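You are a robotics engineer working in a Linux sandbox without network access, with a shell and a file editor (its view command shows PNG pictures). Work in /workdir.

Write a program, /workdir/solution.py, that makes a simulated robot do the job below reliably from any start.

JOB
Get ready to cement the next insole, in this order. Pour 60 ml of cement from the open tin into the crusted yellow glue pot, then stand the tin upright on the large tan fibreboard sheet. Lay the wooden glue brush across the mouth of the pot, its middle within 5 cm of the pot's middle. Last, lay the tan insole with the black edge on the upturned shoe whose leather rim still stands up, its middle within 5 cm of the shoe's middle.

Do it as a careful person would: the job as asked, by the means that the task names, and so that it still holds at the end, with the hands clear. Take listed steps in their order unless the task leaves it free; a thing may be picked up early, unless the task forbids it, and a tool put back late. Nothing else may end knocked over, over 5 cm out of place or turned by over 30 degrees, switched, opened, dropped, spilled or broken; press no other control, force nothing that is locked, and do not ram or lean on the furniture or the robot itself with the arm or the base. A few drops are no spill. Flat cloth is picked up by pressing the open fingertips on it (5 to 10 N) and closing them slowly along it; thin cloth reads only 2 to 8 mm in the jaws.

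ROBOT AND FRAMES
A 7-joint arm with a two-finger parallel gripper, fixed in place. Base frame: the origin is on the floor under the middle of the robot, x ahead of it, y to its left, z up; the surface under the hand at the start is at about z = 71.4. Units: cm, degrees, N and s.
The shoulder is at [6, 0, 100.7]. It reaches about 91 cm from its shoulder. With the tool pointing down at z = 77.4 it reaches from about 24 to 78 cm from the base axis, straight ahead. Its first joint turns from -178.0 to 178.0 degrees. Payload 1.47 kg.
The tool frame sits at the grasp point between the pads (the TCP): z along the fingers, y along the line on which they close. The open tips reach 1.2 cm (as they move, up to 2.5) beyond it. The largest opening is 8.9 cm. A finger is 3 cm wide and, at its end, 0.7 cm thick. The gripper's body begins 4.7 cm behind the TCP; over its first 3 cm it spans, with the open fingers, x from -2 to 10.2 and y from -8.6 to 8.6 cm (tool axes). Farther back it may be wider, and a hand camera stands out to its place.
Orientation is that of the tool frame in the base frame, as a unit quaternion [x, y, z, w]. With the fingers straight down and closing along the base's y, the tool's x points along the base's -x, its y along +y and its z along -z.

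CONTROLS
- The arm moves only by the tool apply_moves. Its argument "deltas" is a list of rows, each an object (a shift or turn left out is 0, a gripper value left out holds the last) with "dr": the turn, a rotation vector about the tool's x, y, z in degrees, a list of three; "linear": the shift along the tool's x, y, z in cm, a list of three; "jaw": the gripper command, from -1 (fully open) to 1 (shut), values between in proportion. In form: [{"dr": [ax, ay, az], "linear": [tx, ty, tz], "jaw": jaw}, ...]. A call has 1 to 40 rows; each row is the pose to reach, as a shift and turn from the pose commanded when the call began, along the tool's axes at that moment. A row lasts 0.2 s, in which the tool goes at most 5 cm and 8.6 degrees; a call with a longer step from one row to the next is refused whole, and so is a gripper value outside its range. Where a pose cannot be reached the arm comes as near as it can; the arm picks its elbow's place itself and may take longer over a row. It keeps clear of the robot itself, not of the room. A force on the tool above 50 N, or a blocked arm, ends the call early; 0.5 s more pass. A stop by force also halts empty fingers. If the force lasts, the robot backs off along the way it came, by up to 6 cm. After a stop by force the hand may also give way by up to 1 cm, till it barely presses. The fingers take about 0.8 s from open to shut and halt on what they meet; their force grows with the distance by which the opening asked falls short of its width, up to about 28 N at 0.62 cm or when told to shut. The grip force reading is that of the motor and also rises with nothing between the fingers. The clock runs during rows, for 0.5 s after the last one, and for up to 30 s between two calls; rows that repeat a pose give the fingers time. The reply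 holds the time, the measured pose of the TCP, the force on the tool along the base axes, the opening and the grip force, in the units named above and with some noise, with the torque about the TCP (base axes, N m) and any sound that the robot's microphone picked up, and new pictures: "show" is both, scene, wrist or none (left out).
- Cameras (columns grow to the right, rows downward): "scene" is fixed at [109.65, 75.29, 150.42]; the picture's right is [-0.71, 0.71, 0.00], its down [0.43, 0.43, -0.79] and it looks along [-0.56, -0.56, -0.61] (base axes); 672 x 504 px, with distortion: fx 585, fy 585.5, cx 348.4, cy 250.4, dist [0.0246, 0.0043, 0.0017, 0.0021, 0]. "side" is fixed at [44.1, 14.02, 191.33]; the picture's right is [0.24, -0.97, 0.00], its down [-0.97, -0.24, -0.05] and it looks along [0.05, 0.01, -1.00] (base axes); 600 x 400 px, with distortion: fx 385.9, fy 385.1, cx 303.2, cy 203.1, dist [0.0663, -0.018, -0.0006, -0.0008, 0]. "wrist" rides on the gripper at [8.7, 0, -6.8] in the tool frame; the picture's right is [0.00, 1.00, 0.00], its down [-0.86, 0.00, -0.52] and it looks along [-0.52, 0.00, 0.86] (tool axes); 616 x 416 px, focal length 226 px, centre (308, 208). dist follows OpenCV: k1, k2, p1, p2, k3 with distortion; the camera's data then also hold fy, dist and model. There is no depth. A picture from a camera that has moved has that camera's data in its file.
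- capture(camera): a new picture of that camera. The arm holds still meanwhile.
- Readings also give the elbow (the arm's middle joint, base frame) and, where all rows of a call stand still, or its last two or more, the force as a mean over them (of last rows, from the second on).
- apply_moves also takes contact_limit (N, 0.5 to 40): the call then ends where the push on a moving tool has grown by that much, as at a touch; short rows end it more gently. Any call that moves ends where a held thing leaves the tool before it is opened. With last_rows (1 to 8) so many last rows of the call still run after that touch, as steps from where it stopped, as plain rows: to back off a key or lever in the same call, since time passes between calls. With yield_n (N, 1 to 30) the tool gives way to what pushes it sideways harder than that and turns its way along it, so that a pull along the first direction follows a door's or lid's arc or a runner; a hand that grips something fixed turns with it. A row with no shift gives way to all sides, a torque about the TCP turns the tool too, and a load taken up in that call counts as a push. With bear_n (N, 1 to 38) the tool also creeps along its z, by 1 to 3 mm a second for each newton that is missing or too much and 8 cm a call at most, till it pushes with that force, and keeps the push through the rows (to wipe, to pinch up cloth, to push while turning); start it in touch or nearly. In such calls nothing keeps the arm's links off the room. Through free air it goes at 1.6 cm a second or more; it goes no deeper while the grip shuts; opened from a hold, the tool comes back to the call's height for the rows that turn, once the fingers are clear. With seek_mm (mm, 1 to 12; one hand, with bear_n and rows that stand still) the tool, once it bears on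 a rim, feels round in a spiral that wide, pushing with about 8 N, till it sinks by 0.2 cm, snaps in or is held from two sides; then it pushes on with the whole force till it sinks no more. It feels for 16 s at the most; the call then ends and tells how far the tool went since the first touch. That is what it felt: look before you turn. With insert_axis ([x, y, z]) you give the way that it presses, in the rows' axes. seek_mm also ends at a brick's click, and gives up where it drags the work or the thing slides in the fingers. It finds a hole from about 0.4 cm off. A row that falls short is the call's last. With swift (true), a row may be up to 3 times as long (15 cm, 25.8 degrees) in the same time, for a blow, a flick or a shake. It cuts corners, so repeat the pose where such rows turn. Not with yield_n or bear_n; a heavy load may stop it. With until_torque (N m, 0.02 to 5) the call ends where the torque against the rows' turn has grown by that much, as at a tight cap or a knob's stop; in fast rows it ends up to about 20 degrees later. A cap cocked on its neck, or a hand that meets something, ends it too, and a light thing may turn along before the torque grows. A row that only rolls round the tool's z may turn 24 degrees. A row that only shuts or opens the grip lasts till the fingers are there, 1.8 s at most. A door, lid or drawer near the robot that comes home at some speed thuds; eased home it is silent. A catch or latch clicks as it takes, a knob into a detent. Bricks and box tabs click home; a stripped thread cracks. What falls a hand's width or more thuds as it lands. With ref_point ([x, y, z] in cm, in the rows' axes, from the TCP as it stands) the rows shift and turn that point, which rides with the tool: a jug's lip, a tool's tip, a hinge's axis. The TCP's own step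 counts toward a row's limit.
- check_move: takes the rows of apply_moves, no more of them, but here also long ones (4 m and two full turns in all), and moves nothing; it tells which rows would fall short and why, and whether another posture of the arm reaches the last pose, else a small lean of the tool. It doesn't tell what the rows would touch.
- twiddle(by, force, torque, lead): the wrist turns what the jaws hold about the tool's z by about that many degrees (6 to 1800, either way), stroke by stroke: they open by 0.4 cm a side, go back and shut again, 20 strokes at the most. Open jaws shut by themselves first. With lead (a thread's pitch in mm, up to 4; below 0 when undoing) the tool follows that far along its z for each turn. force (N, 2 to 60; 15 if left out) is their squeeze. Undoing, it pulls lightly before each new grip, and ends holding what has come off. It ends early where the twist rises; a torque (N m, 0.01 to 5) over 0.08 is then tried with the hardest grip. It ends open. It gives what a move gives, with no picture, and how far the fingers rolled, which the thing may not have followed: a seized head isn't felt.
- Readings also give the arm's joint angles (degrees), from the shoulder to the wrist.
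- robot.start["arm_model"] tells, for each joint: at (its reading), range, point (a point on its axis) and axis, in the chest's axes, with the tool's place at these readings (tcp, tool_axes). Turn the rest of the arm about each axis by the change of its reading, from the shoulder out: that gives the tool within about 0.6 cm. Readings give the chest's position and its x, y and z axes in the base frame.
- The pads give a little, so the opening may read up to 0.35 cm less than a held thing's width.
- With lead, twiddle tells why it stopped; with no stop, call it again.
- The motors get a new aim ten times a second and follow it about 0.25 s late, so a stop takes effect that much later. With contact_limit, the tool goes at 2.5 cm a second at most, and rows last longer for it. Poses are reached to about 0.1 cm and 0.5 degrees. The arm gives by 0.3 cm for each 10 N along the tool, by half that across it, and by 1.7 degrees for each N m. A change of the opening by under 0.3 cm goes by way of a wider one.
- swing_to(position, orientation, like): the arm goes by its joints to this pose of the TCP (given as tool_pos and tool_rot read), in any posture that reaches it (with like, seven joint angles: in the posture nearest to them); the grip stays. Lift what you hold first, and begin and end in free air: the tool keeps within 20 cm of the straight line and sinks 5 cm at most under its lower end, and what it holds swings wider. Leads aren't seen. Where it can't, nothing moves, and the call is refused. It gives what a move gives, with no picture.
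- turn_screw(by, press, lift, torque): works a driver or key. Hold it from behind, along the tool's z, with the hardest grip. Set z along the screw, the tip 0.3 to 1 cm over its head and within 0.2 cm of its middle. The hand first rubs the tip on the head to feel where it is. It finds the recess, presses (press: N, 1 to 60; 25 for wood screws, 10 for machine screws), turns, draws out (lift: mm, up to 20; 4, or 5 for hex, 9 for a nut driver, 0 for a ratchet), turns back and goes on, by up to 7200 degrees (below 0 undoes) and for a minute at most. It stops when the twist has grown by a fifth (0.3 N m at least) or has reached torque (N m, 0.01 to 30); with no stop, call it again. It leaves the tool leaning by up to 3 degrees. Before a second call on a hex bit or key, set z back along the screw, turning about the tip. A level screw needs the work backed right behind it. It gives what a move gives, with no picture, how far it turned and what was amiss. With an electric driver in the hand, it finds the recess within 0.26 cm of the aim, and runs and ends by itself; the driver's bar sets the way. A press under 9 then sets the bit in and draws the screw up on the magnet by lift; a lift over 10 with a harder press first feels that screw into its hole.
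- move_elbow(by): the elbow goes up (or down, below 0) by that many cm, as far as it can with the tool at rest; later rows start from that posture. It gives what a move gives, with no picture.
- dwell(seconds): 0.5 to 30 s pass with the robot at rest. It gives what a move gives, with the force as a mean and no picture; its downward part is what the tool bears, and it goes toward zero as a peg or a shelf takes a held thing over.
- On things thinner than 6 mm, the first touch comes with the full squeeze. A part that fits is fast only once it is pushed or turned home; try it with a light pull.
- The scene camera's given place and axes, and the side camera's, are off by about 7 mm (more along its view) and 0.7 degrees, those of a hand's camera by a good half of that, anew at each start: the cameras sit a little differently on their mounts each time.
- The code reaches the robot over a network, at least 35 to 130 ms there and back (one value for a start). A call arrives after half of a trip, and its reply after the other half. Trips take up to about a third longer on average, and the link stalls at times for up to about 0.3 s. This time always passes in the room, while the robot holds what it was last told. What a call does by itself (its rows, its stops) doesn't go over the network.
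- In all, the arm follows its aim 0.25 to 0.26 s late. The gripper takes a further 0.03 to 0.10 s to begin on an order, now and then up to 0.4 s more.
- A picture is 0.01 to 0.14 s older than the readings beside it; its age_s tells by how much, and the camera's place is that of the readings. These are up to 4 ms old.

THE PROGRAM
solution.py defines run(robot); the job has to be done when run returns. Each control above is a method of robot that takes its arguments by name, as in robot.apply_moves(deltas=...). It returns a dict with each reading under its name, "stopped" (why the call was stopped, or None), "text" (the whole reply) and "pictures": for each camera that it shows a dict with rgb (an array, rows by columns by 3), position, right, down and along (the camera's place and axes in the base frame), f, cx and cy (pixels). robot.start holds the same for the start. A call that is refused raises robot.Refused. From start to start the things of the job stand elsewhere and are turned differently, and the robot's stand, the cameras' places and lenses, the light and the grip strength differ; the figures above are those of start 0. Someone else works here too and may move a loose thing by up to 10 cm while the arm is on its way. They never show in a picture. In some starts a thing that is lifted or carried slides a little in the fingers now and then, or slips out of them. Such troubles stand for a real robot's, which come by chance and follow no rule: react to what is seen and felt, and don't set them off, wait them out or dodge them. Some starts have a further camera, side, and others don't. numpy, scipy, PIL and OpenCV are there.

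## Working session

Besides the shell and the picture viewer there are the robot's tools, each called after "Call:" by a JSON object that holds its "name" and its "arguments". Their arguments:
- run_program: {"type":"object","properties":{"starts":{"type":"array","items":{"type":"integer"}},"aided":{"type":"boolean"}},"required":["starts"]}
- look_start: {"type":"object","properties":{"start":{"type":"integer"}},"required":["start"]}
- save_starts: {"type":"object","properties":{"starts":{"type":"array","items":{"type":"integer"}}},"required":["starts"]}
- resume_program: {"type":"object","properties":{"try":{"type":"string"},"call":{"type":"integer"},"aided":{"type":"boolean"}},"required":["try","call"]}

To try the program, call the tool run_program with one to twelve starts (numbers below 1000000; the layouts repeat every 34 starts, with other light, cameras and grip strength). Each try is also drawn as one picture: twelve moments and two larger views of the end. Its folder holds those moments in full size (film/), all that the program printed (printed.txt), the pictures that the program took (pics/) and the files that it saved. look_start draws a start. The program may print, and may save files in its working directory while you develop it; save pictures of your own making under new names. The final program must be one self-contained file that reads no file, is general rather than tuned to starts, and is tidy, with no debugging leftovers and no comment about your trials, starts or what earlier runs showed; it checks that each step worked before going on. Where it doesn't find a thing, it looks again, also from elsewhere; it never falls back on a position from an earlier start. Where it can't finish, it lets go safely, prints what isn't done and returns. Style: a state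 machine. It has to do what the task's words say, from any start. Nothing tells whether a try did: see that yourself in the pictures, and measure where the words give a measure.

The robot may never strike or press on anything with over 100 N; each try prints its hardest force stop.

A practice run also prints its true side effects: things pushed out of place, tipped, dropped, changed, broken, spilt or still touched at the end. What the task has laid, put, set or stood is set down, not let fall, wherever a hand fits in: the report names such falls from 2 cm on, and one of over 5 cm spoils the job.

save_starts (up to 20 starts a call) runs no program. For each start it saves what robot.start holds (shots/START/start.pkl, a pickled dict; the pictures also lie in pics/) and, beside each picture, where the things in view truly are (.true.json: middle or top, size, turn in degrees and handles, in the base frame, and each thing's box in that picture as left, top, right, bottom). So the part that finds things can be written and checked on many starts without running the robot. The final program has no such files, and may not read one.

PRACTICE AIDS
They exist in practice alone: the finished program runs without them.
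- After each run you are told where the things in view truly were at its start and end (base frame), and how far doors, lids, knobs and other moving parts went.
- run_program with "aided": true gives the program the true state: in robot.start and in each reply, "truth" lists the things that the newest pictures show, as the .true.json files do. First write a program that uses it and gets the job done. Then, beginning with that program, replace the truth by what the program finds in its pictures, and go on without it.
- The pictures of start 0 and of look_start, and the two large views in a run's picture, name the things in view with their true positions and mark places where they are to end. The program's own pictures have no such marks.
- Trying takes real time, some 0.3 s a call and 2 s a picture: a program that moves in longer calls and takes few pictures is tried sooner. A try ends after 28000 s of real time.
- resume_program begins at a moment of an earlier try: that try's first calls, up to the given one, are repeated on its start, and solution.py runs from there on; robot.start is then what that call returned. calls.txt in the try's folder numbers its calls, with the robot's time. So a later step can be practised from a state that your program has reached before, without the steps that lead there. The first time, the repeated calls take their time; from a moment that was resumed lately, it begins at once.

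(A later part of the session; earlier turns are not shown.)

```bash
cd /workdir; cat src/d_job.py
```

```text
# -------------------------------------------------------- looking and moving

CARRY_HEIGHT = 24.0       # of the TCP above the bench
CARRY_RADIUS = 64.0       # how far out the upright tool gets at that height


class Worker:
    """What all steps need: where things are, what is held, and safe ways to go."""

    def __init__(self, robot):
        self.robot, self.arm = robot, Arm(robot)
        self.mount, self.white, self.bench = np.zeros(6), None, None
        self.things = {}      # the latest sighting of each kind
        self.handling = None  # the kind that is being picked up, carried or set down
        self.held = None      # its pose in the tool frame, and the grasp it was taken with

    def cargo(self):
        return [self.held.kind.hull @ self.held.R.T + self.held.p] if self.held else []

    def view(self):
        return View(self.arm.reply, self.cargo()).correct(self.mount, self.white)

    def gap(self, p, R, opening=None):
        """The room between the hand at a pose and the post or the standing tin."""
        poles = []
        for kind, heights, radius in ((POST, (0, 70), 1.7), (TIN, (-11, -3), 4.6)):
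            if kind in self.things and not (kind is TIN and self.handling is TIN):
                thing = self.things[kind]
                poles.append(Thing(line=thing.p + np.arange(*heights)[:, None] * thing.R[:, 2], radius=radius))
        opening = self.arm.opening if opening is None else opening
        return min([clearance(pole, p, R, opening, self.cargo()) for pole in poles], default=np.inf)

    def go(self, *poses, **options):
        """Follow the poses, unless that leads into an obstacle."""
        limit = min(0.3, self.gap(self.arm.p, self.arm.R) - 0.2)
        if min(self.gap(*pose) for pose in self.arm.steps(poses)) < limit:
            raise Trouble("the way is not clear")
        return self.arm.follow(poses, **options)

    def travel(self, p, R, **options):
        """Go to a pose by way of the carrying height, drawn in as far as the post asks."""
        arm = self.arm
        ends = np.array([arm.to_polar(arm.p, arm.R), arm.to_polar(p, R)])
        ends[:, 2] = max(*ends[:, 2], self.bench + CARRY_HEIGHT)
        wanted = min(4, self.gap(arm.p, arm.R) - 0.5, self.gap(p, R) - 0.5)
        for radius in np.arange(CARRY_RADIUS, 28, -3):
            ends[:, 1] = np.minimum(ends[:, 1], radius)
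            poses = [*map(arm.from_polar, ends), (p, R)]
            if min(self.gap(*pose) for pose in arm.steps(poses)) > wanted:
                break
        self.go(*poses, **options)

    def leaning(self, pose, most):
        """The least lean, and pose(lean), that the arm reaches with a little to spare."""
        for lean in range(most + 1):
            p, R = pose(lean)
            if self.arm.reaches(p + UP, R):
                return lean, p, R
        raise Trouble("the place is out of reach")

    def spot(self, kind, views, reach=13, heights=None):
        """Search round a thing's last place; None unless it is seen there."""
        known = self.things[kind]
        heights = heights or [self.bench + height for height in kind.heights]
        thing = search(kind, views, grid(known.p, reach, heights))
        return thing if thing.fit >= kind.least else None

    def shift(self, kind, thing):
        """How far a sighting is from the one before, with 5 degrees as 1 cm."""
        known = self.things[kind]
        turned = 0 if kind.round else wrap(thing.yaw - known.yaw, 180 if kind is POT else 360)
        return max(apart(thing.p, known.p), abs(turned) / 5)

    def find(self, kind):
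        """See a thing again in the last picture and tell whether it is where it was.
        If not, look for it from three other places."""
        thing = self.spot(kind, [self.view()])
        if thing and self.shift(kind, thing) < 1.5:
            self.things[kind] = thing
            return True
        arm, views, place = self.arm, [], (thing or self.things[kind]).p
        spin = 80 if arm.to_polar(arm.p, arm.R)[3] > 0 else -80
        for aside in (-12, 0, 12):
            bearing = arm.bearing(place) + aside
            spots = [arm.point(bearing, radius, self.bench + 29)
                     for radius in np.arange(np.clip(arm.radius(place) - 14, 32, 60), 29, -3)]
            R = hand(bearing + spin)
            self.travel(next((p for p in spots if self.gap(p, R) > 4), spots[-1]), R, speed=12, look=True)
            views.append(self.view())
        thing = self.spot(kind, views, reach=30)
        if not thing:
            raise Trouble(f"the {kind.name} is not to be seen")
        self.things[kind] = thing
        return False

    def approach(self, kind, viewpoint, **options):
        """Go to viewpoint(thing) until the thing is seen to be where it was thought."""
        for _ in range(3):
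            self.travel(*viewpoint(self.things[kind]), look=True, **options)
            if self.find(kind):
                return self.things[kind]
        raise Trouble(f"the {kind.name} does not stay in one place")

    def check_unmoved(self, kind):
        """Object if the last picture, which shows only part of a thing, puts it elsewhere."""
        known, views = self.things[kind], [self.view()]
        here = refine(kind, views, known.p, known.R, kind.spread / 3, rounds=4)
        there = search(kind, views, grid(known.p, 12, [known.p[2]]))
        if apart(there.p, known.p) > 2 and there.fit > here.fit + 0.1:
            raise Trouble(f"the {kind.name} has been moved")

    def check_hold(self):
        """Measure in the last picture how the held thing sits in the fingers."""
        arm, held = self.arm, self.held
        view = View(arm.reply).correct(self.mount, self.white)
        spread = np.array([0.1, 0.1, 0.6, 0, 0, 0] if held.kind.round else [0.7, 0.15, 0.4, 2, 3, 2])
        thing = refine(held.kind, [view], arm.p + arm.R @ held.p, arm.R @ held.R, spread, rounds=18)
        seen = thing.fit > 0.33
        if seen:
            held.p, held.R = arm.R.T @ (thing.p - arm.p), arm.R.T @ thing.R
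        return seen

    def take(self, kind, grasps, opening, widths, deeper=0.0):
        """Home in on a thing, grip it and lift it. grasps(thing) lists the poses
        that would do, best first; `widths` bounds what the fingers should read."""
        arm, self.handling = self.arm, kind

        def grasp(thing, above=0):
            for p, R in grasps(thing):
                if abs(arm.to_polar(p, R)[3]) < 150 and arm.reaches(p, R) and self.gap(p, R, opening) > 1:
                    return p + above * UP, R
            raise Trouble(f"the hand cannot get at the {kind.name}")

        for _ in range(3):
            thing = self.approach(kind, lambda thing: grasp(thing, 14), opening=FULL_OPENING)
            arm.raise_elbow(may_swing=True)
            self.go(grasp(thing, 4), opening=opening, speed=12, look=True)
            if self.find(kind):
                break
        else:
            raise Trouble(f"the {kind.name} does not stay in one place")
        thing = self.things[kind]
        p, R = grasp(thing)
        arm.follow([(p + 3.5 * UP, R), (p + 2 * UP, R)], speed=6)
        if arm.move(p - deeper * UP, R, speed=2, touch=3):
            if arm.p[2] > p[2] + 0.6:
                raise Trouble(f"the fingers met something above the {kind.name}")
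            arm.move(arm.p + 0.12 * UP)
        arm.set_fingers(0, 0.6)
        if not widths[0] < arm.opening < widths[1]:
            width = arm.opening
            arm.set_fingers(opening)
            raise Trouble(f"the fingers read {width:.1f} cm, which is not the {kind.name}")
        axes = R @ np.diag([1, -1, -1]) if kind.round else thing.R
        self.held = Thing(kind=kind, p=R.T @ (thing.p - arm.p), R=R.T @ axes, grasp=(arm.p, R), opening=opening)
        arm.gripping = True
        arm.follow([(arm.p + 3 * UP, R), (arm.p + 11 * UP, R)], speed=6, look=True)
        if not self.check_hold():
            self.put_back()
            raise Trouble(f"what was lifted does not look like the {kind.name}")

    def set_down(self, p, R, opening, deeper):
        """Lower the held thing to a pose, or up to `deeper` below it until it is
        felt to bear; then let go and draw the fingers off."""
        arm = self.arm
        self.go((p + 2 * UP, R), speed=5)
        if not arm.move(p - deeper * UP, R, speed=1.3, touch=2.2) and deeper:
            raise Trouble(f"nothing is felt under the {self.held.kind.name}")
        arm.set_fingers(opening, 1.4)
        self.drop_hold()
        arm.move(arm.p - 5 * arm.R[:, 2], speed=5)

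    def drop_hold(self):
        """Note that the hand is empty, and that the thing was last seen in it."""
        held, self.held = self.held, None
        p, R = self.arm.p + self.arm.R @ held.p, self.arm.R @ held.R
        self.things[held.kind] = Thing(p=p, R=turn(azimuth(R[:, 0]) * UP), yaw=azimuth(R[:, 0]))

    def put_back(self):
        p, R = self.held.grasp
        self.travel(p + 8 * UP, R, speed=10, rate=20)
        with contextlib.suppress(Trouble):
            self.set_down(p, R, self.held.opening, deeper=1.5)
        if self.held:
            self.set_down(p, R, self.held.opening, deeper=0)


# --------------------------------------------------------------------- job

ML_WANTED = 60.0
NEWTON_PER_ML = 0.0089    # the cement weighs 0.9 g/ml
ML_PER_DEGREE = 5.0       # what one more degree of tilt lets out in a spell
AFTERFLOW = 0.3           # what a second spell at the same tilt lets out, against the first
HOLDING_TILT = 65.0       # nothing runs out at this tilt
FIRST_TILT = 79.0
POT_RIM = 0.3             # above the pot's frame
MOST_SETBACKS = 5         # in any one state

# Survey poses: bearing from the middle of the work, spin, outward lean, radius.
SURVEY = [(48, 0, 45, 40), (25, 50, 30, 38), (18, -20, 45, 42), (-8, 0, 50, 42),
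          (-18, -55, 25, 36), (-32, 20, 40, 40), (-55, 0, 35, 40)]
TAKE_STATE = {TIN: "take_tin", BRUSH: "take_brush", INSOLE: "take_insole"}


class Job(Worker):
    """The state machine: each state is a method that returns the next one's name."""

    def __init__(self, robot):
        super().__init__(robot)
        self.setbacks = Counter()
        self.survey_views = []
        self.full_weight, self.poured, self.tilt = None, 0.0, FIRST_TILT
        self.to_do = {"pour": "pour 60 ml of cement into the pot",
                      "stand_tin": "stand the tin on the fibreboard sheet",
                      "lay_brush": "lay the brush across the pot",
                      "lay_insole": "lay the insole on the shoe"}

    def run(self):
        state = "survey"
        while state not in ("done", "give_up"):
            try:
                state = getattr(self, state)()
            except (Trouble, self.robot.Refused) as trouble:
                print(f"{state}: {trouble}")
                state = self.recover(state, trouble)
        getattr(self, state)()

    def recover(self, state, trouble):
        """Back off and choose where to go on: the same state, or picking up again."""
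        arm = self.arm
        self.setbacks[state] += 1
        with contextlib.suppress(Trouble, self.robot.Refused):
            if arm.R[2, 2] < -0.7 and self.bench and arm.p[2] < self.bench + CARRY_HEIGHT - 5:
                arm.move(arm.p - 5 * arm.R[:, 2], speed=5)
        if self.held and not arm.gripping:
            self.drop_hold()
        if self.setbacks[state] > MOST_SETBACKS:
            return "give_up"
        if self.handling and not self.held:
            return TAKE_STATE[self.handling]
        return state

    def done(self):
        print(f"Done; about {self.poured:.0f} ml were poured.")

    def give_up(self):
        with contextlib.suppress(Trouble, self.robot.Refused):
            if self.held:
                self.put_back()
        print("Not done: " + "; ".join(self.to_do.values()) + ".")

    def survey(self):
        """Look over the bench, calibrate the hand camera and find everything."""
        arm, scene = self.arm, self.robot.start["pictures"]["scene"]
        eye, gaze = np.array(scene["position"]), np.array(scene["along"])
        middle = arm.bearing(eye + gaze * (arm.shoulder[2] - 26 - eye[2]) / gaze[2])
        height = arm.shoulder[2] + 5.5
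        arm.move(arm.point(arm.bearing(arm.p), min(arm.radius(arm.p), 35), height + 2))
        with contextlib.suppress(self.robot.Refused):
            arm.swing(hand(arm.bearing(arm.p)))
        aside = (0, -15, 10, -30, 25, -8)[self.setbacks["survey"]]
        for bearing, spin, lean, radius in SURVEY:
            bearing += middle + aside
            arm.move(arm.point(bearing, radius, height), hand(bearing + spin, bearing, lean),
                     opening=FULL_OPENING, look=True)
            self.survey_views.append(View(arm.reply))
        views = self.survey_views[-2 * len(SURVEY):]
        self.mount, self.bench = calibrate(views)
        self.white = white_of(views)
        views = [view.correct(self.mount, self.white) for view in views]

        def seek(kind, centre, reach):
            places = grid(centre, reach, [self.bench + height for height in kind.heights])
            ahead = np.abs(wrap(azimuth((places - arm.shoulder).T) - middle)) < 90
            thing = search(kind, views, places[ahead & (apart(places.T, arm.shoulder) > 25)])
            if thing.fit < kind.least:
                raise Trouble(f"the {kind.name} is not to be seen")
            return thing

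        for kind in (TIN, POT, SHEET, BRUSH, INSOLE, SHOE):
            self.things[kind] = self.things.get(kind) or seek(kind, arm.shoulder, 92)
        self.things[POST] = seek(POST, self.things[POT].p, 24)
        return "take_tin"

    def take_tin(self):
        """Pinch the far wall of the neck, which leaves the near lip free to pour."""
        def grasps(tin):
            bearing = self.arm.bearing(tin.p)
            return [(tin.p + 2.75 * heading(bearing + aside) + (FINGER_LENGTH - 1.92) * UP,
                     hand(bearing + aside + 90)) for aside in (0, -45, 45, -90, -135)]

        self.take(TIN, grasps, opening=2.6, widths=(0.4, 1.3))
        return "pour" if "pour" in self.to_do else "stand_tin"

    def neck_depth(self):
        """How deep the tin's neck is between the fingers in the last picture."""
        self.check_hold()
        return FINGER_LENGTH - self.held.p[2]

    def regrip_tin(self):
        """Stand the tin where it was taken from, to take it with a fresh grip."""
        self.put_back()
        raise Trouble("the tin had slid down in the fingers")

    def pot_viewpoint(self, pot, back):
        bearing = self.arm.bearing(pot.p)
        radius = min(self.arm.radius(pot.p) - back, CARRY_RADIUS)
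        return self.arm.point(bearing + 2, radius, self.bench + CARRY_HEIGHT), hand(bearing + 90)

    def station(self):
        """A free place on the left of the pot, and its bearing."""
        arm, pot = self.arm, self.things[POT]
        p = pot.p - 7 * heading(arm.bearing(pot.p)) + 10 * heading(arm.bearing(pot.p) + 90)
        bearing = arm.bearing(p)
        return arm.point(bearing, min(arm.radius(p), CARRY_RADIUS), self.bench + CARRY_HEIGHT), bearing

    def pour(self):
        """Tip the tin over the pot in spells, weighing it in between."""
        arm = self.arm
        pot = self.approach(POT, lambda pot: self.pot_viewpoint(pot, 13), speed=12, rate=20)
        _, bearing = self.station()
        # Tilting far out keeps the upper arm off the vertical, where the elbow would swing round.
        station = arm.point(bearing, CARRY_RADIUS, self.bench + CARRY_HEIGHT)
        self.go((station, hand(bearing + 90)), speed=12, rate=20, look=True)
        if self.neck_depth() < 1.35 and self.setbacks["regrip_tin"] < 3:
            return "regrip_tin"
        arm.raise_elbow(may_swing=True)

        def tilted(lip, way, tilt):
            R = hand(way + 90, way, tilt)
            return lip - R @ (self.held.p + [0, -3.0, 0]), R

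        def over(way, tilt):
            rise = POT_RIM + 1.3 + 1.5 / sin(tilt) + max(0, 5.6 * cos(tilt) / sin(tilt))
            return tilted(pot.p + 0.5 * heading(way) + rise * UP, way, tilt)

        def merit(way):
            room = min(2.5, self.gap(*over(way, HOLDING_TILT)), self.gap(*over(way, 85)))
            return room - abs(wrap(way - pot.yaw, 180)) / 20

        def tip(start, end, rate):
            arm.follow([over(way, tilt) for tilt in np.linspace(start, end, 5)], speed=5, rate=rate)

        way = max(arm.bearing(pot.p) + np.arange(-30, 31, 2), key=merit)
        tilting = [tilted(station - 3 * heading(bearing) - 2 * UP, bearing, tilt)
                   for tilt in (0, 20, 40, HOLDING_TILT)]
        p, R = over(way, HOLDING_TILT)
        beside = p + 3 * heading(way + 90) + 3 * UP, R
        self.go(*tilting, speed=10, rate=15)
        arm.raise_elbow()
        try:
            self.go(beside, speed=8, rate=15)
            arm.raise_elbow()
            arm.move(*beside, look=True)
            self.check_unmoved(POT)
            self.check_hold()
            while self.poured < ML_WANTED - 2.5:
                self.go(over(way, HOLDING_TILT), speed=5, look=True)
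                if self.neck_depth() < 0.85:
                    return "regrip_tin"
                if self.tilt > 90:
                    raise Trouble("no more cement comes out")
                self.full_weight = self.full_weight or arm.weigh(180)
                tip(HOLDING_TILT, self.tilt, rate=6)
                arm.weigh(6)
                tip(self.tilt, HOLDING_TILT, rate=10)
                arm.weigh(2)
                before, self.poured = self.poured, (self.full_weight - arm.weigh(120)) / NEWTON_PER_ML
                more = 0.85 * (ML_WANTED - self.poured) - AFTERFLOW * (self.poured - before)
                self.tilt += np.clip(more / ML_PER_DEGREE, -1, 4)
            del self.to_do["pour"]
        finally:
            arm.follow([beside, tilting[-1]], speed=8, rate=15)
            arm.raise_elbow()
            arm.follow(tilting[::-1], speed=10, rate=15)
        return "stand_tin"

    def stand_tin(self):
        """Turn the tin to the far side of the hand and stand it on the sheet."""
        arm = self.arm
        station, bearing = self.station()
        sheet = self.approach(SHEET, lambda _: (station, hand(bearing - 90)), speed=10, rate=25)
        bearing, radius = arm.bearing(sheet.p), arm.radius(sheet.p)
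        near_edge = arm.point(bearing, radius - np.clip(radius - 74.5, 0, 2.5) - 4.5, sheet.p[2])

        def standing(lean):
            R = hand(bearing - 90, bearing, lean)
            return near_edge - R @ (self.held.p + [0, 4.5, 11]), R

        lean, p, R = self.leaning(standing, 22)
        arm.raise_elbow()
        self.travel(p + 5 * UP - 3 * heading(bearing), R, speed=10, look=True)
        self.check_hold()
        self.check_unmoved(SHEET)
        self.set_down(*standing(lean), opening=min(2.8 + 22 * sin(lean), FULL_OPENING), deeper=1.2)
        arm.move(arm.p + 6 * UP - 6 * heading(bearing), opening=FULL_OPENING, look=True)
        self.find(TIN)
        if apart(self.things[TIN].p, sheet.p) > 5:
            raise Trouble("the tin does not stand on the sheet")
        del self.to_do["stand_tin"]
        return "take_brush"

    def take_brush(self):
        """Grip the brush's middle, the fingertips just clear of what it lies on."""
        def grasps(brush):
            left = self.arm.bearing(brush.p) + 90
            left += wrap(brush.yaw - left, 180)
            return [(brush.p + (FINGER_LENGTH - 0.65) * UP, hand(left + flip)) for flip in (0, 180)]

        self.take(BRUSH, grasps, opening=3.6, widths=(0.8, 2.9), deeper=0.5)
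        return "lay_brush"

    def lay_brush(self):
        """Lay the brush as squarely across the pot as the post allows."""
        arm = self.arm
        pot = self.approach(POT, lambda pot: self.pot_viewpoint(pot, 10), speed=15)
        self.check_hold()
        bearing = arm.bearing(pot.p)

        def lying(way, lean):
            R = hand(way, way - 90, lean)
            return pot.p + 0.7 * heading(way) + (POT_RIM + 0.7) * UP - R @ self.held.p, R

        def merit(choice):
            room = min(3, self.gap(*lying(*choice), opening=3.6)) if arm.reaches(*lying(*choice)) else -9
            return room - abs(wrap(choice[0] - pot.yaw - 90, 180)) / 40 - choice[1] / 20

        choice = max(itertools.product(bearing + np.arange(50, 131, 5), range(0, 26, 5)), key=merit)
        p, R = lying(*choice)
        arm.raise_elbow()
        self.travel(p + 5 * UP + 3 * heading(bearing + 135), R, speed=10, look=True)
        self.check_hold()
        self.check_unmoved(POT)
        self.set_down(*lying(*choice), opening=3.6, deeper=1.2)
        radius = min(arm.radius(pot.p) - 12, CARRY_RADIUS)
        self.travel(arm.point(bearing + 3, radius, self.bench + CARRY_HEIGHT), hand(bearing + 10, bearing, 25),
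                    look=True)
        self.check_lies_on(BRUSH, POT, POT_RIM + 0.7)
        del self.to_do["lay_brush"]
        return "take_insole"

    def check_lies_on(self, kind, base, rise):
        """Object unless a thing is seen on top of another, near its middle."""
        arm, middle = self.arm, self.things[base].p
        views = [self.view()]
        thing = self.spot(kind, views, reach=6, heights=[middle[2] + rise])
        if not thing:
            self.travel(*arm.from_polar(arm.to_polar(arm.p, arm.R) + [6, -4, 3, 30, 0, 0]), look=True)
            thing = self.spot(kind, [self.view()], reach=6, heights=[middle[2] + rise])
        if not thing or apart(thing.p, middle) > 4.5:
            raise Trouble(f"the {kind.name} does not lie on the middle of the {base.name}")

    def take_insole(self):
        """Grip the insole's waist, the fingertips just below its edges."""
        def grasps(insole):
            pitch = np.degrees(np.arcsin(-insole.R[2, 0]))
            axes = turn(insole.yaw * UP) @ turn([0, pitch, 0])
            tips = insole.p + axes @ [-3.0, 0.5, -0.85]
            return [(tips + fingertip(4.6) * axes[:, 2], axes @ hand(3 + flip)) for flip in (180, 0)]

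        self.take(INSOLE, grasps, opening=6.2, widths=(4.2, 5.7))
        return "lay_insole"

    def lay_insole(self):
        """Lay the insole on the shoe, toe to toe, leaning the hand as reach demands."""
        arm = self.arm

        def camera_side(shoe):
            side = shoe.yaw + azimuth(self.held.R[:, 0])
            return side if abs(wrap(side - arm.bearing(shoe.p))) < 150 else side + 180

        def viewpoint(shoe):
            radius = min(arm.radius(shoe.p) - 16, CARRY_RADIUS)
            return arm.point(arm.bearing(shoe.p) - 2, radius, shoe.p[2] + 12.5), hand(camera_side(shoe))

        shoe = self.approach(SHOE, viewpoint, speed=12, rate=25)
        self.check_hold()
        bearing = arm.bearing(shoe.p)
        outward = bearing + wrap(shoe.yaw + 90 - bearing, 180)

        def lying(lean):
            R = hand(camera_side(shoe), outward, lean)
            height = shoe.p[2] + 0.1 + max(fingertip(4.6), self.held.p[2] + 0.5) * cos(lean) + 3.0 * sin(lean)
            return at_height(shoe.p - R @ self.held.p, height), R

        lean, p, R = self.leaning(lying, 45)
        arm.raise_elbow()
        self.go((p + 4 * UP - 3 * heading(bearing), R), speed=10, look=True)
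        self.check_hold()
        self.check_unmoved(SHOE)
        self.set_down(*lying(lean), opening=5.8, deeper=0)
        self.travel(arm.point(bearing, arm.radius(shoe.p) - 12, shoe.p[2] + 13.5), hand(bearing - 35, bearing, 30),
                    opening=FULL_OPENING, look=True)
        self.check_lies_on(INSOLE, SHOE, 0.5)
        del self.to_do["lay_insole"]
        return "done"


def run(robot):
    Job(robot).run()
```

```bash
cd /workdir; cat src/z_dev.py; for f in dev/eng.py dev/cache2.py dev/cols.py dev/surv.py dev/brief.sh; do echo "## $f"; cat $f; done; ls /tmp/sv | tr '\n' ' '
```

```text
# ---- development wrapper
PLANS = {
 204: 'quick slip:TIN:3 shallow:1 shallow:4 until:take_brush',
 238: 'quick until:take_brush', 247: 'quick until:take_brush', 260: 'quick until:take_brush', 267: 'quick until:take_brush',
 205: 'from:take_brush slip:BRUSH:3 slip:INSOLE:3',
 216: 'from:take_brush slip:BRUSH:6 slip:INSOLE:6',
 213: 'quick off:TIN:-6:7:0 off:POT:-5:-7:20 off:SHEET:6:-6:-20 off:BRUSH:6:-7:25 off:INSOLE:-7:-6:-20 off:SHOE:-5:8:15',
 217: 'quick off:TIN:7:-6:0 off:POT:-3:8:-20 off:SHEET:-6:6:20 off:BRUSH:-3:9:-25 off:INSOLE:7:6:20 off:SHOE:4:-8:-15',
 237: 'from:take_brush slip:BRUSH:2 slip:INSOLE:2 slip:INSOLE:4',
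}
def run(robot):
    import sys, pickle, traceback, time
    sys.stdout = open('log.txt', 'w'); G = globals(); T = {}; LOG = []; J = []
    NAMES = {'tin': ('cement tin', 5.5), 'pot': ('yellow glue pot', 3.0), 'sheet': ('tan fibreboard sheet', 0.1), 'brush': ('glue brush', 0.3), 'insole': ('leather-backed tan insole', 0.35), 'shoe': ('cemented black shoe', 6.0)}
    def where():
        return '/'.join(f.name for f in traceback.extract_stack()[:-2] if hasattr(Job, f.name) and f.name not in ('run', 'go', '__init__'))
    read0 = Arm.read
    def read(arm, o):
        job = J[0] if J else None; held = NAMES[job.held.kind.name][0] if job and job.held else None
        for t in o.get('truth') or []:
            if 'size' not in t or t['name'] not in [n for n, _ in NAMES.values()]: continue
            old = T.get(t['name'])
            if old and t['name'] != held and t['name'] != T.get('last held') and np.linalg.norm(np.subtract(old['centre'], t['centre'])) > 1.0: print('MOVED', where(), t['name'], old['centre'], t['centre'], old['yaw'], t['yaw'])
            T[t['name']] = t
        if held or o.get('pictures'): T['last held'] = held
        if held and held in T and arm.gripping:
            z = (Rotation.from_quat(o['tool_rot']).as_matrix().T @ (np.array(T[held]['centre']) - o['tool_pos']))[2] - 5.5 * ('tin' in held)
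            if abs(z - T.get('z', 99)) > 0.3: print('   HOLD %.1f' % z, held, where(), T[held]['tilt']); T['z'] = z
        else: T.pop('z', 0)
        if o.get('stopped'): print('   STOP', where(), o['stopped'][:70], np.round(o['wrist_force'], 1))
        q = np.round(o['joint angles']).astype(int).tolist()
        if 'wrist' in (o.get('pictures') or {}):
            p = o['pictures']['wrist']; d = {k: v for k, v in p.items() if k != 'rgb'}; d['png'] = cv2.imencode('.png', p['rgb'])[1]
            LOG.append(dict(label=where(), cam='wrist', pic=d, truth=o.get('truth'), p=np.array(o['tool_pos']), R=Rotation.from_quat(o['tool_rot']).as_matrix(), opening=o['opening'], cargo=job.cargo() if job else []))
            print('%4.0f #%d %s' % (o['time'], len(LOG) - 1, where()), q, o['opening'])
        elif max(abs(q[0]), abs(q[4]), abs(q[6])) > 160 or abs(q[2]) > 75 or q[5] < -80: print('%4.0f   JOINTS' % o['time'], where(), q)
        return read0(arm, o)
    Arm.read = read
    def err(kind, t):
        if kind.name not in NAMES or NAMES[kind.name][0] not in T: return 'fit %.2f' % t.fit
        n, dz = NAMES[kind.name]; q = T[n]; d = t.p - np.array(q['centre']) - dz * t.R[:, 2]
        return 'fit %.2f err %s yaw %.0f' % (t.fit, np.round(d, 1).tolist(), 0 if kind.round else wrap(t.yaw - q['yaw'], 180 if kind is POT else 360))
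    search0, refine0 = search, refine; depth = [0]
    def search1(kind, views, places):
        depth[0] += 1; t0 = time.process_time(); t = search0(kind, views, places); depth[0] -= 1
        print('      search', kind.name, err(kind, t), 'LOW' if t.fit < kind.least + 0.03 and 'unmoved' not in where() else '', '%.0fs' % (time.process_time() - t0)); return t
    def refine1(kind, *a, **k):
        t = refine0(kind, *a, **k)
        if not depth[0]: print('      refine', kind.name, err(kind, t))
        return t
    G['search'], G['refine'] = search1, refine1
    weigh0 = Arm.weigh
    def weigh(arm, s):
        w = weigh0(arm, s); job = J[0]
        print('      lean %.2f for %s s, wanted %.2f t %.1f' % (np.degrees(np.arccos(-arm.R[2, 2])), s, job.tilt, arm.reply['time']), np.round(arm.reply['joint angles']).tolist())
        if s > 20: print('      weigh %.3f tilt %.1f ml %.1f' % (w, job.tilt, ((job.full_weight or w) - w) / NEWTON_PER_ML))
        return w
    Arm.weigh = weigh
    down0 = Worker.set_down
    def down(job, p, R, *a, **k):
        print('      set_down lean %.0f gap %.1f' % (np.degrees(np.arccos(min(1, -R[2, 2]))), job.gap(p, R)), 'hold', np.round(job.held.p, 1).tolist()); return down0(job, p, R, *a, **k)
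    Worker.set_down = down
    import os; number = int(os.getcwd().rsplit('start', 1)[-1].split('/')[0]) if 'start' in os.getcwd() else 0
    plan = PLANS.get(number, ''); print('PLAN', number, plan)
    if 'quick' in plan:
        fake = iter([2.6, 2.6 - 0.29, 2.6 - 0.44, 2.6 - 0.49, 2.6 - 0.53])
        Arm.weigh = lambda arm, s: (weigh0(arm, min(s, 6)), next(fake) if s > 20 else 0)[1]
    survey0 = Job.survey
    def survey(job):
        state = survey0(job)
        for word in plan.split():
            if word.startswith('off:'):
                _, name, dx, dy, da = word.split(':'); t = job.things[G[name]]
                t.p = t.p + [float(dx), float(dy), 0]; t.R = turn(float(da) * UP) @ t.R; t.yaw += float(da)
            if word.startswith('from:'): state = word[5:]
        return state
    Job.survey = survey
    for word in plan.split():
        if word.startswith('until:'): setattr(Job, word[6:], lambda job: 'done')
    follow0 = Arm.follow; slips = [w.split(':')[1:] for w in plan.split() if w.startswith('slip:')]
    def follow(arm, poses, *a, **k):
        job = J[0]
        for s in slips:
            if job.held and arm.gripping and job.held.kind is G[s[0]]:
                slips.remove(s); follow0(arm, [(arm.p + float(s[1]) * UP, arm.R)], speed=6)
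                w = arm.opening + 1.2
                arm.robot.apply_moves(deltas=[{'jaw': 1 - 2 * w / FULL_OPENING, 'linear': [0, 0, -0.4 * i]} for i in range(1, 5)])
                arm.read(arm.robot.apply_moves(deltas=[{'jaw': 1}] * 3))
        return follow0(arm, poses, *a, **k)
    Arm.follow = follow
    depth0 = Job.neck_depth; calls = [0]
    def neck_depth(job):
        d = depth0(job); calls[0] += 1; print('      depth %.2f' % d)
        return 0.5 if 'shallow:%d' % calls[0] in plan.split() else d
    Job.neck_depth = neck_depth
    try:
        J.append(Job(robot)); J[0].run()
    except Exception: print('CRASH', traceback.format_exc())
    finally:
        for n, _ in NAMES.values():
            if n in T: print('END', n, T[n]['centre'], T[n]['yaw'], T[n]['tilt'])
        pickle.dump(LOG, open('log.pkl', 'wb')); sys.stdout.flush(); sys.stdout = sys.__stdout__
## dev/eng.py
import sys; sys.path.insert(0,'/workdir/dev')
import time,os
from logs import getlog
from common import save,grid as tile
for f in ('a_head','b_arm','c_vision'): exec(compile(open(f'/workdir/src/{f}.py').read(),f,'exec'))
RUNS=['014_start%d'%i for i in (1,2,4,5,6,7,12,13)]+['013_start%d'%i for i in (0,3,9)]
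NAMES={'tin':('cement tin',5.5),'pot':('yellow glue pot',3.0),'sheet':('tan fibreboard sheet',0.1),'brush':('glue brush',0.3),'insole':('leather-backed tan insole',0.35),'shoe':('cemented black shoe',6.0)}
def mk(e,cargo=()): return View(dict(pictures={'wrist':e['pic']},tool_pos=e['p'],tool_rot=Rotation.from_matrix(e['R']).as_quat(),opening=e['opening']),cargo)
def setup(d):
    W=[e for e in getlog(d) if e['cam']=='wrist']; S=[mk(e) for e in W if e['label'].endswith('survey')]
    f=f'/workdir/runs/{d}/cal2.npy'
    if not os.path.exists(f): m,b=calibrate(S); np.save(f,np.r_[m,b])
    x=np.load(f); w=white_of(S); T={}
    for e in W:
        T={**T,**e['T']}; e['TT']=T
    return W,[v.correct(x[:6],w) for v in S],x[:6],x[6],w
def err(kind,t,T):
    if kind.name=='post':
        pot=T['yellow glue pot']; Rz=turn((pot['yaw']+120)*UP); z=np.array([[10.],[35.]])
        L=(np.array([8.9,-1.2,72])+z*np.array([-0.05,-0.007,1]))@Rz.T+at_height(pot['centre'],0)
        return 'fit %.2f '%t.fit+str(np.round(t.p+z*t.R[:,2]-L,1)[:,:2].tolist())
    n,dz=NAMES[kind.name]; q=T[n]; d=t.p-np.array(q['centre'])-dz*t.R[:,2]
    d=d if kind.round else turn(-q['yaw']*UP)@d
    return 'fit %.2f d %5.2f %5.2f %5.2f yaw %4.1f r/p %4.1f %4.1f'%(t.fit,*d,0 if kind.round else wrap(t.yaw-q['yaw'],180 if kind is POT else 360),*Rotation.from_matrix(t.R).as_euler('ZYX',degrees=True)[[2,1]])
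def draw(v,kind,t):
    im=v.rgb.copy(); im[v.free()==0]//=np.array([1,3,1],np.uint8); im[v.free()==0,2]=120
    if t is None: return im
    R=t.R
    if kind.round: s=unit(np.cross(R[:,2],v.origin-t.p)); R=np.c_[np.cross(s,R[:,2]),s,R[:,2]]
    for k,(l,P) in enumerate(kind.parts):
        c=(P@R.T+t.p-v.origin)@v.axes; c=c[c[:,2]>1]
        for u in v.focal*c[:,:2]/c[:,2:]+v.centre: cv2.circle(im,tuple(np.round(u).astype(int).tolist()),0,[(255,0,0),(0,255,0),(0,0,255),(255,0,255),(0,255,255)][k],-1)
    return im
## dev/cache2.py
# caches survey views + truth + calibration of every logged run
exec(open('/workdir/dev/eng.py').read())
import glob,pickle
os.makedirs('/tmp/sv',exist_ok=True); seen=set()
for d in sorted(glob.glob('/workdir/runs/0[12]*_start*')+glob.glob('/workdir/runs/0[3-9]*_start*'),reverse=True):
    d=os.path.basename(d); n=d.split('start')[1]
    if int(d[:3])<16 or n in seen or not os.path.exists(f'/workdir/runs/{d}/log.pkl'): continue
    L=getlog(d); W=[e for e in L if e['label'].endswith('survey')][:7]
    if len(W)<7 or not any(e['T'] for e in W): continue
    seen.add(n)
    if os.path.exists(f'/tmp/sv/{n}.pkl'): continue
    T={}
    for e in W: T.update(e['T'])
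    m,b=calibrate([mk(e) for e in W])
    pickle.dump(dict(d=d,W=W,T=T,mount=m,bench=b),open(f'/tmp/sv/{n}.pkl','wb'))
print(len(seen))
## dev/cols.py
exec(open('/workdir/dev/eng.py').read())
import glob,pickle
def pose(kind,T):
    n,dz=NAMES[kind.name]; q=T[n]; return np.array(q['centre'])+dz*UP, turn(q['yaw']*UP)
def sample(S,kind,T,k):
    p,R=pose(kind,T); P=kind.parts[k][1]@R.T+p; out=[]
    for v in S:
        x,y=v.pixels(P[:,None].astype(np.float32)); x,y=x[:,0].round().astype(int),y[:,0].round().astype(int)
        ok=(x>=0)&(x<616)&(y>=0)&(y<416); ok[ok]=v.free()[y[ok],x[ok]]>0; out.append(v.rgb[y[ok],x[ok]])
    return np.median(np.vstack(out),axis=0).astype(int)
if __name__=='__main__':
  rows=[]
  for f in sorted(glob.glob('/tmp/sv/*.pkl')):
    c=pickle.load(open(f,'rb')); S=[mk(e).correct(c['mount']) for e in c['W']]; T=c['T']; w=white_of(S)
    px=np.vstack([v.rgb[v.free()>0][::7] for v in S])
    cs=[sample(S,POT,T,0),sample(S,POT,T,1),sample(S,SHEET,T,0),sample(S,INSOLE,T,0),sample(S,BRUSH,T,0)]
    rows.append((cs[2][1],'%s w%s clip%2.0f%% med%3d '%(f[8:-4],w.astype(int),100*(px.max(1)>=250).mean(),np.median(px[:,1]))+' '.join('%3d,%3d,%3d |'%tuple(x) for x in cs)))
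  print('rim cement sheet insole wood')
  for _,r in sorted(rows): print(r)
## dev/surv.py
exec(open('/workdir/dev/eng.py').read())
import glob
from multiprocessing import Pool
cv2.setNumThreads(1)
def K(parts): return Kind('tin',parts,[11.0],(0.3,1,1),0.33,round_=True)
P=dict(TIN.parts)
TIN2=K([('edge',P['white line']),('green',P['green']),('grey',P['grey']),('dim',P['dim'])])
KINDS=eval(sys.argv[1])
def one(d):
    W=[e for e in getlog(d) if e['label'].endswith('survey')][:7]; S=[mk(e) for e in W]
    T={}
    for e in W: T.update(e['T'])
    m,b=calibrate(S); w=white_of(S); S=[v.correct(m,w) for v in S]; out=[]
    sh=np.array([6,0,100.]); mid=np.mean([azimuth(v.origin-sh) for v in S])
    for kind in KINDS:
        n=NAMES[kind.name][0]
        if n not in T: out.append(kind.name+' --'); continue
        c=np.array(T[n]['centre'])
        pl=grid(sh,92,[b+h for h in kind.heights]); pl=pl[(apart(pl.T,sh)>25)&(np.abs(wrap(azimuth((pl-sh).T)-mid))<90)]
        t=search(kind,S,pl); f=search(kind,S,pl[apart(pl.T,c)>8])
        ye=0 if kind.round else wrap(t.yaw-T[n]['yaw'],180 if kind is POT else 360)
        out.append('%s %.2f/%.2f%s'%(kind.name,t.fit,f.fit,'' if apart(t.p,c)<1 and abs(ye)<8 else ' BAD(%.1f,%.0f)'%(apart(t.p,c),ye)))
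    return d+' '+' | '.join(out)
ds=[os.path.basename(d) for r in sys.argv[2:] for d in sorted(glob.glob('/workdir/runs/%s*'%r))]
with Pool(int(os.environ.get('J',4))) as p:
    for s in p.imap(one,ds): print(s,flush=True)
## dev/brief.sh
#!/bin/sh
# usage: brief.sh RUN
for d in /workdir/runs/$1_start*; do echo "== $(basename $d)"; grep -E "PLAN [0-9]+ .|HOLD|LOW|MOVED|JOINTS|CRASH|Error|^[a-z_]+: |Not done|Done" $d/log.txt | cut -c1-150; grep weigh $d/log.txt | awk '{printf "%s@%s ", $6, $4} END {print ""}'; done
110.pkl 113.pkl 116.pkl 118.pkl 119.pkl 120.pkl 121.pkl 122.pkl 123.pkl 124.pkl 125.pkl 126.pkl 127.pkl 128.pkl 129.pkl 130.pkl 131.pkl 132.pkl 133.pkl 134.pkl 138.pkl 139.pkl 140.pkl 141.pkl 142.pkl 143.pkl 146.pkl 151.pkl 168.pkl 170.pkl 179.pkl 204.pkl 205.pkl 213.pkl 216.pkl 217.pkl 237.pkl 238.pkl 247.pkl 260.pkl 267.pkl 
```

```bash
cd /workdir; OMP_NUM_THREADS=1 python3 dev/cols.py; cat dev/logs.py dev/common.py | head -60
```

```text
rim cement sheet insole wood
247 w[158 159 159] clip 0% med 96 171,163,133 | 102, 77, 36 | 167,143, 98 | 141,127, 90 | 149,130, 96 |
140 w[187 181 173] clip 0% med103 191,175,134 | 113, 81, 34 | 185,153, 98 | 166,143, 95 | 186,159,113 |
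124 w[166 174 182] clip 0% med104 176,175,151 | 100, 81, 43 | 171,154,112 | 147,137,103 | 172,159,129 |
179 w[176 175 176] clip 0% med109 187,177,146 | 105, 79, 38 | 181,155,107 | 158,141,101 | 169,147,110 |
123 w[188 187 188] clip 0% med102 190,179,146 | 114, 85, 40 | 183,156,108 | 164,146,105 | 190,166,128 |
142 w[196 190 185] clip 0% med101 194,178,138 | 106, 75, 32 | 188,156,102 | 170,147,100 | 188,160,116 |
138 w[194 193 195] clip 0% med114 190,179,148 |  98, 72, 34 | 187,159,112 | 166,147,107 | 192,168,131 |
110 w[187 189 191] clip 0% med108 191,183,152 | 114, 88, 44 | 184,160,113 | 166,150,110 | 177,158,123 |
129 w[191 191 192] clip 0% med104 188,178,146 | 111, 81, 41 | 185,160,112 | 166,148,108 | 188,166,129 |
237 w[191 187 185] clip 0% med114 202,188,153 | 117, 86, 41 | 194,162,111 | 173,150,107 | 186,157,115 |
132 w[188 190 196] clip 0% med110 190,183,154 |  95, 71, 34 | 186,163,119 | 167,152,114 | 193,173,139 |
119 w[189 195 203] clip 0% med109 193,188,159 | 110, 85, 45 | 187,164,120 | 167,154,116 | 193,175,143 |
216 w[205 191 185] clip 0% med105 209,186,149 | 130, 94, 46 | 201,164,113 | 183,154,111 | 202,167,124 |
122 w[197 193 195] clip 0% med107 204,190,157 | 123, 92, 46 | 195,165,117 | 173,151,111 | 196,170,134 |
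238 w[191 188 188] clip 0% med114 199,186,155 | 125, 94, 48 | 196,167,118 | 167,147,107 | 192,168,132 |
126 w[193 186 180] clip 0% med112 202,186,148 | 119, 85, 40 | 204,168,112 | 175,150,104 | 203,173,131 |
205 w[190 194 201] clip 0% med120 193,187,160 | 115, 92, 50 | 191,168,125 | 170,155,120 | 192,173,143 |
267 w[212 204 200] clip 0% med122 203,185,147 | 104, 73, 31 | 202,168,114 | 187,161,114 | 211,180,136 |
113 w[188 191 191] clip 0% med117 192,186,154 | 116, 91, 45 | 191,169,120 | 169,154,113 | 188,171,136 |
118 w[189 199 213] clip 2% med121 195,196,172 | 116, 94, 51 | 185,169,128 | 174,165,131 | 196,183,152 |
217 w[194 192 193] clip 0% med113 203,190,156 | 107, 82, 41 | 199,169,118 | 175,154,112 | 185,158,121 |
133 w[205 205 209] clip 0% med121 202,192,162 | 123, 95, 49 | 194,170,123 | 183,164,124 | 206,185,148 |
139 w[194 194 193] clip 0% med110 202,191,155 | 120, 91, 44 | 197,170,118 | 175,156,113 | 188,166,126 |
143 w[195 200 205] clip 0% med112 195,189,160 | 114, 91, 49 | 193,170,123 | 172,159,120 | 190,173,138 |
121 w[208 203 207] clip 0% med116 206,192,160 | 126, 94, 48 | 201,171,123 | 184,161,120 | 196,172,135 |
260 w[194 191 192] clip 1% med119 207,196,164 | 124, 93, 47 | 201,171,121 | 175,155,113 | 183,158,124 |
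131 w[196 195 200] clip 0% med118 206,194,162 | 108, 81, 42 | 201,172,124 | 178,157,118 | 199,175,142 |
134 w[202 200 197] clip 0% med121 208,194,158 | 124, 92, 43 | 201,172,119 | 181,159,115 | 202,177,137 |
128 w[209 203 197] clip 1% med115 215,198,156 | 135, 98, 45 | 208,173,114 | 186,160,110 | 206,175,129 |
213 w[185 186 187] clip 0% med120 199,191,163 | 121, 98, 52 | 197,173,127 | 165,150,112 | 179,159,126 |
116 w[211 207 200] clip 0% med125 210,195,153 | 122, 91, 41 | 206,175,116 | 187,163,113 | 207,180,135 |
120 w[205 202 205] clip 1% med118 214,200,169 | 132, 99, 51 | 207,175,125 | 187,164,121 | 205,179,142 |
170 w[205 201 196] clip 1% med122 215,200,161 | 117, 86, 41 | 209,177,121 | 184,162,114 | 212,184,138 |
151 w[203 204 203] clip 1% med113 213,202,164 | 128, 98, 47 | 207,178,124 | 178,159,114 | 193,169,129 |
204 w[216 211 211] clip 2% med133 221,207,170 | 129,100, 50 | 217,185,131 | 193,169,123 | 226,197,153 |
130 w[221 217 218] clip 2% med128 221,208,172 | 130, 94, 46 | 220,191,137 | 200,178,132 | 224,197,155 |
127 w[216 219 217] clip 3% med134 223,216,178 | 133,103, 52 | 216,192,135 | 200,183,134 | 230,208,162 |
168 w[210 209 200] clip 1% med132 215,207,164 | 136,104, 49 | 220,193,130 | 193,173,121 | 206,187,141 |
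125 w[223 221 214] clip 2% med137 235,222,180 | 155,118, 58 | 231,201,138 | 202,181,129 | 221,196,149 |
146 w[229 222 220] clip11% med159 249,239,208 | 172,136, 70 | 245,218,162 | 224,202,152 | 234,212,172 |
141 w[216 216 219] clip18% med155 255,254,224 | 155,126, 69 | 254,232,172 | 237,218,167 | 255,240,196 |
import pickle,cv2,numpy as np
def getlog(d):
    L=pickle.load(open(f'/workdir/runs/{d}/log.pkl','rb'))
    for e in L:
        p=e['pic']; p['rgb']=cv2.imdecode(p.pop('png'),1)
        for k in ['position','right','down','along']: p[k]=np.array(p[k])
        e['T']={t['name']:t for t in e['truth'] or []}
    return L
def sheet(es,cols,path,scale=1):
    from common import grid,save
    ims=[]
    for e in es:
        im=e['pic']['rgb'].copy(); cv2.putText(im,e['label'],(5,18),0,0.6,(255,0,0),2); ims.append(im)
    save(path,grid(ims,cols),scale)
import pickle, json, numpy as np, os, glob
def load(n):
    s=pickle.load(open(f'/workdir/shots/{n}/start.pkl','rb'))
    T={}
    for c in s['pictures']:
        for x in json.load(open(f'/workdir/shots/{n}/pics/000_{c}.true.json'))['things']:
            T.setdefault(x['name'],x)
    return s,T
import cv2
def ray(p,uv):
    uv=np.asarray(uv,float).reshape(-1,1,2)
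    K=np.array([[p['f'],0,p['cx']],[0,p.get('fy',p['f']),p['cy']],[0,0,1]])
    n=cv2.undistortPoints(uv,K,np.array(p.get('dist',[0,0,0,0,0]),float)).reshape(-1,2)
    return n[:,:1]*np.array(p['right'])+n[:,1:]*np.array(p['down'])+np.array(p['along'])
def onz(p,uv,z):
    d=ray(p,uv); o=np.array(p['position']); return o+d*((z-o[2])/d[:,2:])
def proj(p,X):
    X=np.asarray(X,float).reshape(-1,3)-np.array(p['position'])
    c=np.stack([X@np.array(p['right']),X@np.array(p['down']),X@np.array(p['along'])],1)
    x,y=c[:,0]/c[:,2],c[:,1]/c[:,2]
    k1,k2,p1,p2,k3=p.get('dist',[0]*5); r=x*x+y*y; g=1+k1*r+k2*r*r+k3*r**3
    xd=x*g+2*p1*x*y+p2*(r+2*x*x); yd=y*g+p1*(r+2*y*y)+2*p2*x*y
    return np.stack([p['f']*xd+p['cx'],p.get('fy',p['f'])*yd+p['cy']],1)
def pic(path):
    p=json.load(open(path+'.json')); p['rgb']=cv2.imread(path+'.png')[:,:,::-1].copy()
    for k in ['position','right','down','along']: p[k]=np.array(p[k])
    return p
def tri(ps,uvs):
    A=np.zeros((3,3)); b=np.zeros(3)
    for p,uv in zip(ps,uvs):
        d=ray(p,uv)[0]; d/=np.linalg.norm(d); M=np.eye(3)-np.outer(d,d); A+=M; b+=M@np.array(p['position'])
    return np.linalg.solve(A,b)
def save(path,rgb,scale=1):
    if scale!=1: rgb=cv2.resize(rgb,None,fx=scale,fy=scale,interpolation=cv2.INTER_CUBIC if scale>1 else cv2.INTER_AREA)
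    cv2.imwrite(path,rgb[:,:,::-1] if rgb.ndim==3 else rgb)
def grid(ims,cols):
    h=max(i.shape[0] for i in ims); w=max(i.shape[1] for i in ims)
    rows=(len(ims)+cols-1)//cols
    out=np.zeros((rows*h,cols*w,3),np.uint8)
    for k,i in enumerate(ims):
        if i.ndim==2: i=np.dstack([i]*3)
        out[k//cols*h:k//cols*h+i.shape[0],k%cols*w:k%cols*w+i.shape[1]]=i
    return out
def ortho(p,x0,x1,y0,y1,z,res):
    xs=np.arange(x0,x1,res); ys=np.arange(y0,y1,res)
    X,Y=np.meshgrid(xs,ys,indexing='ij')
```

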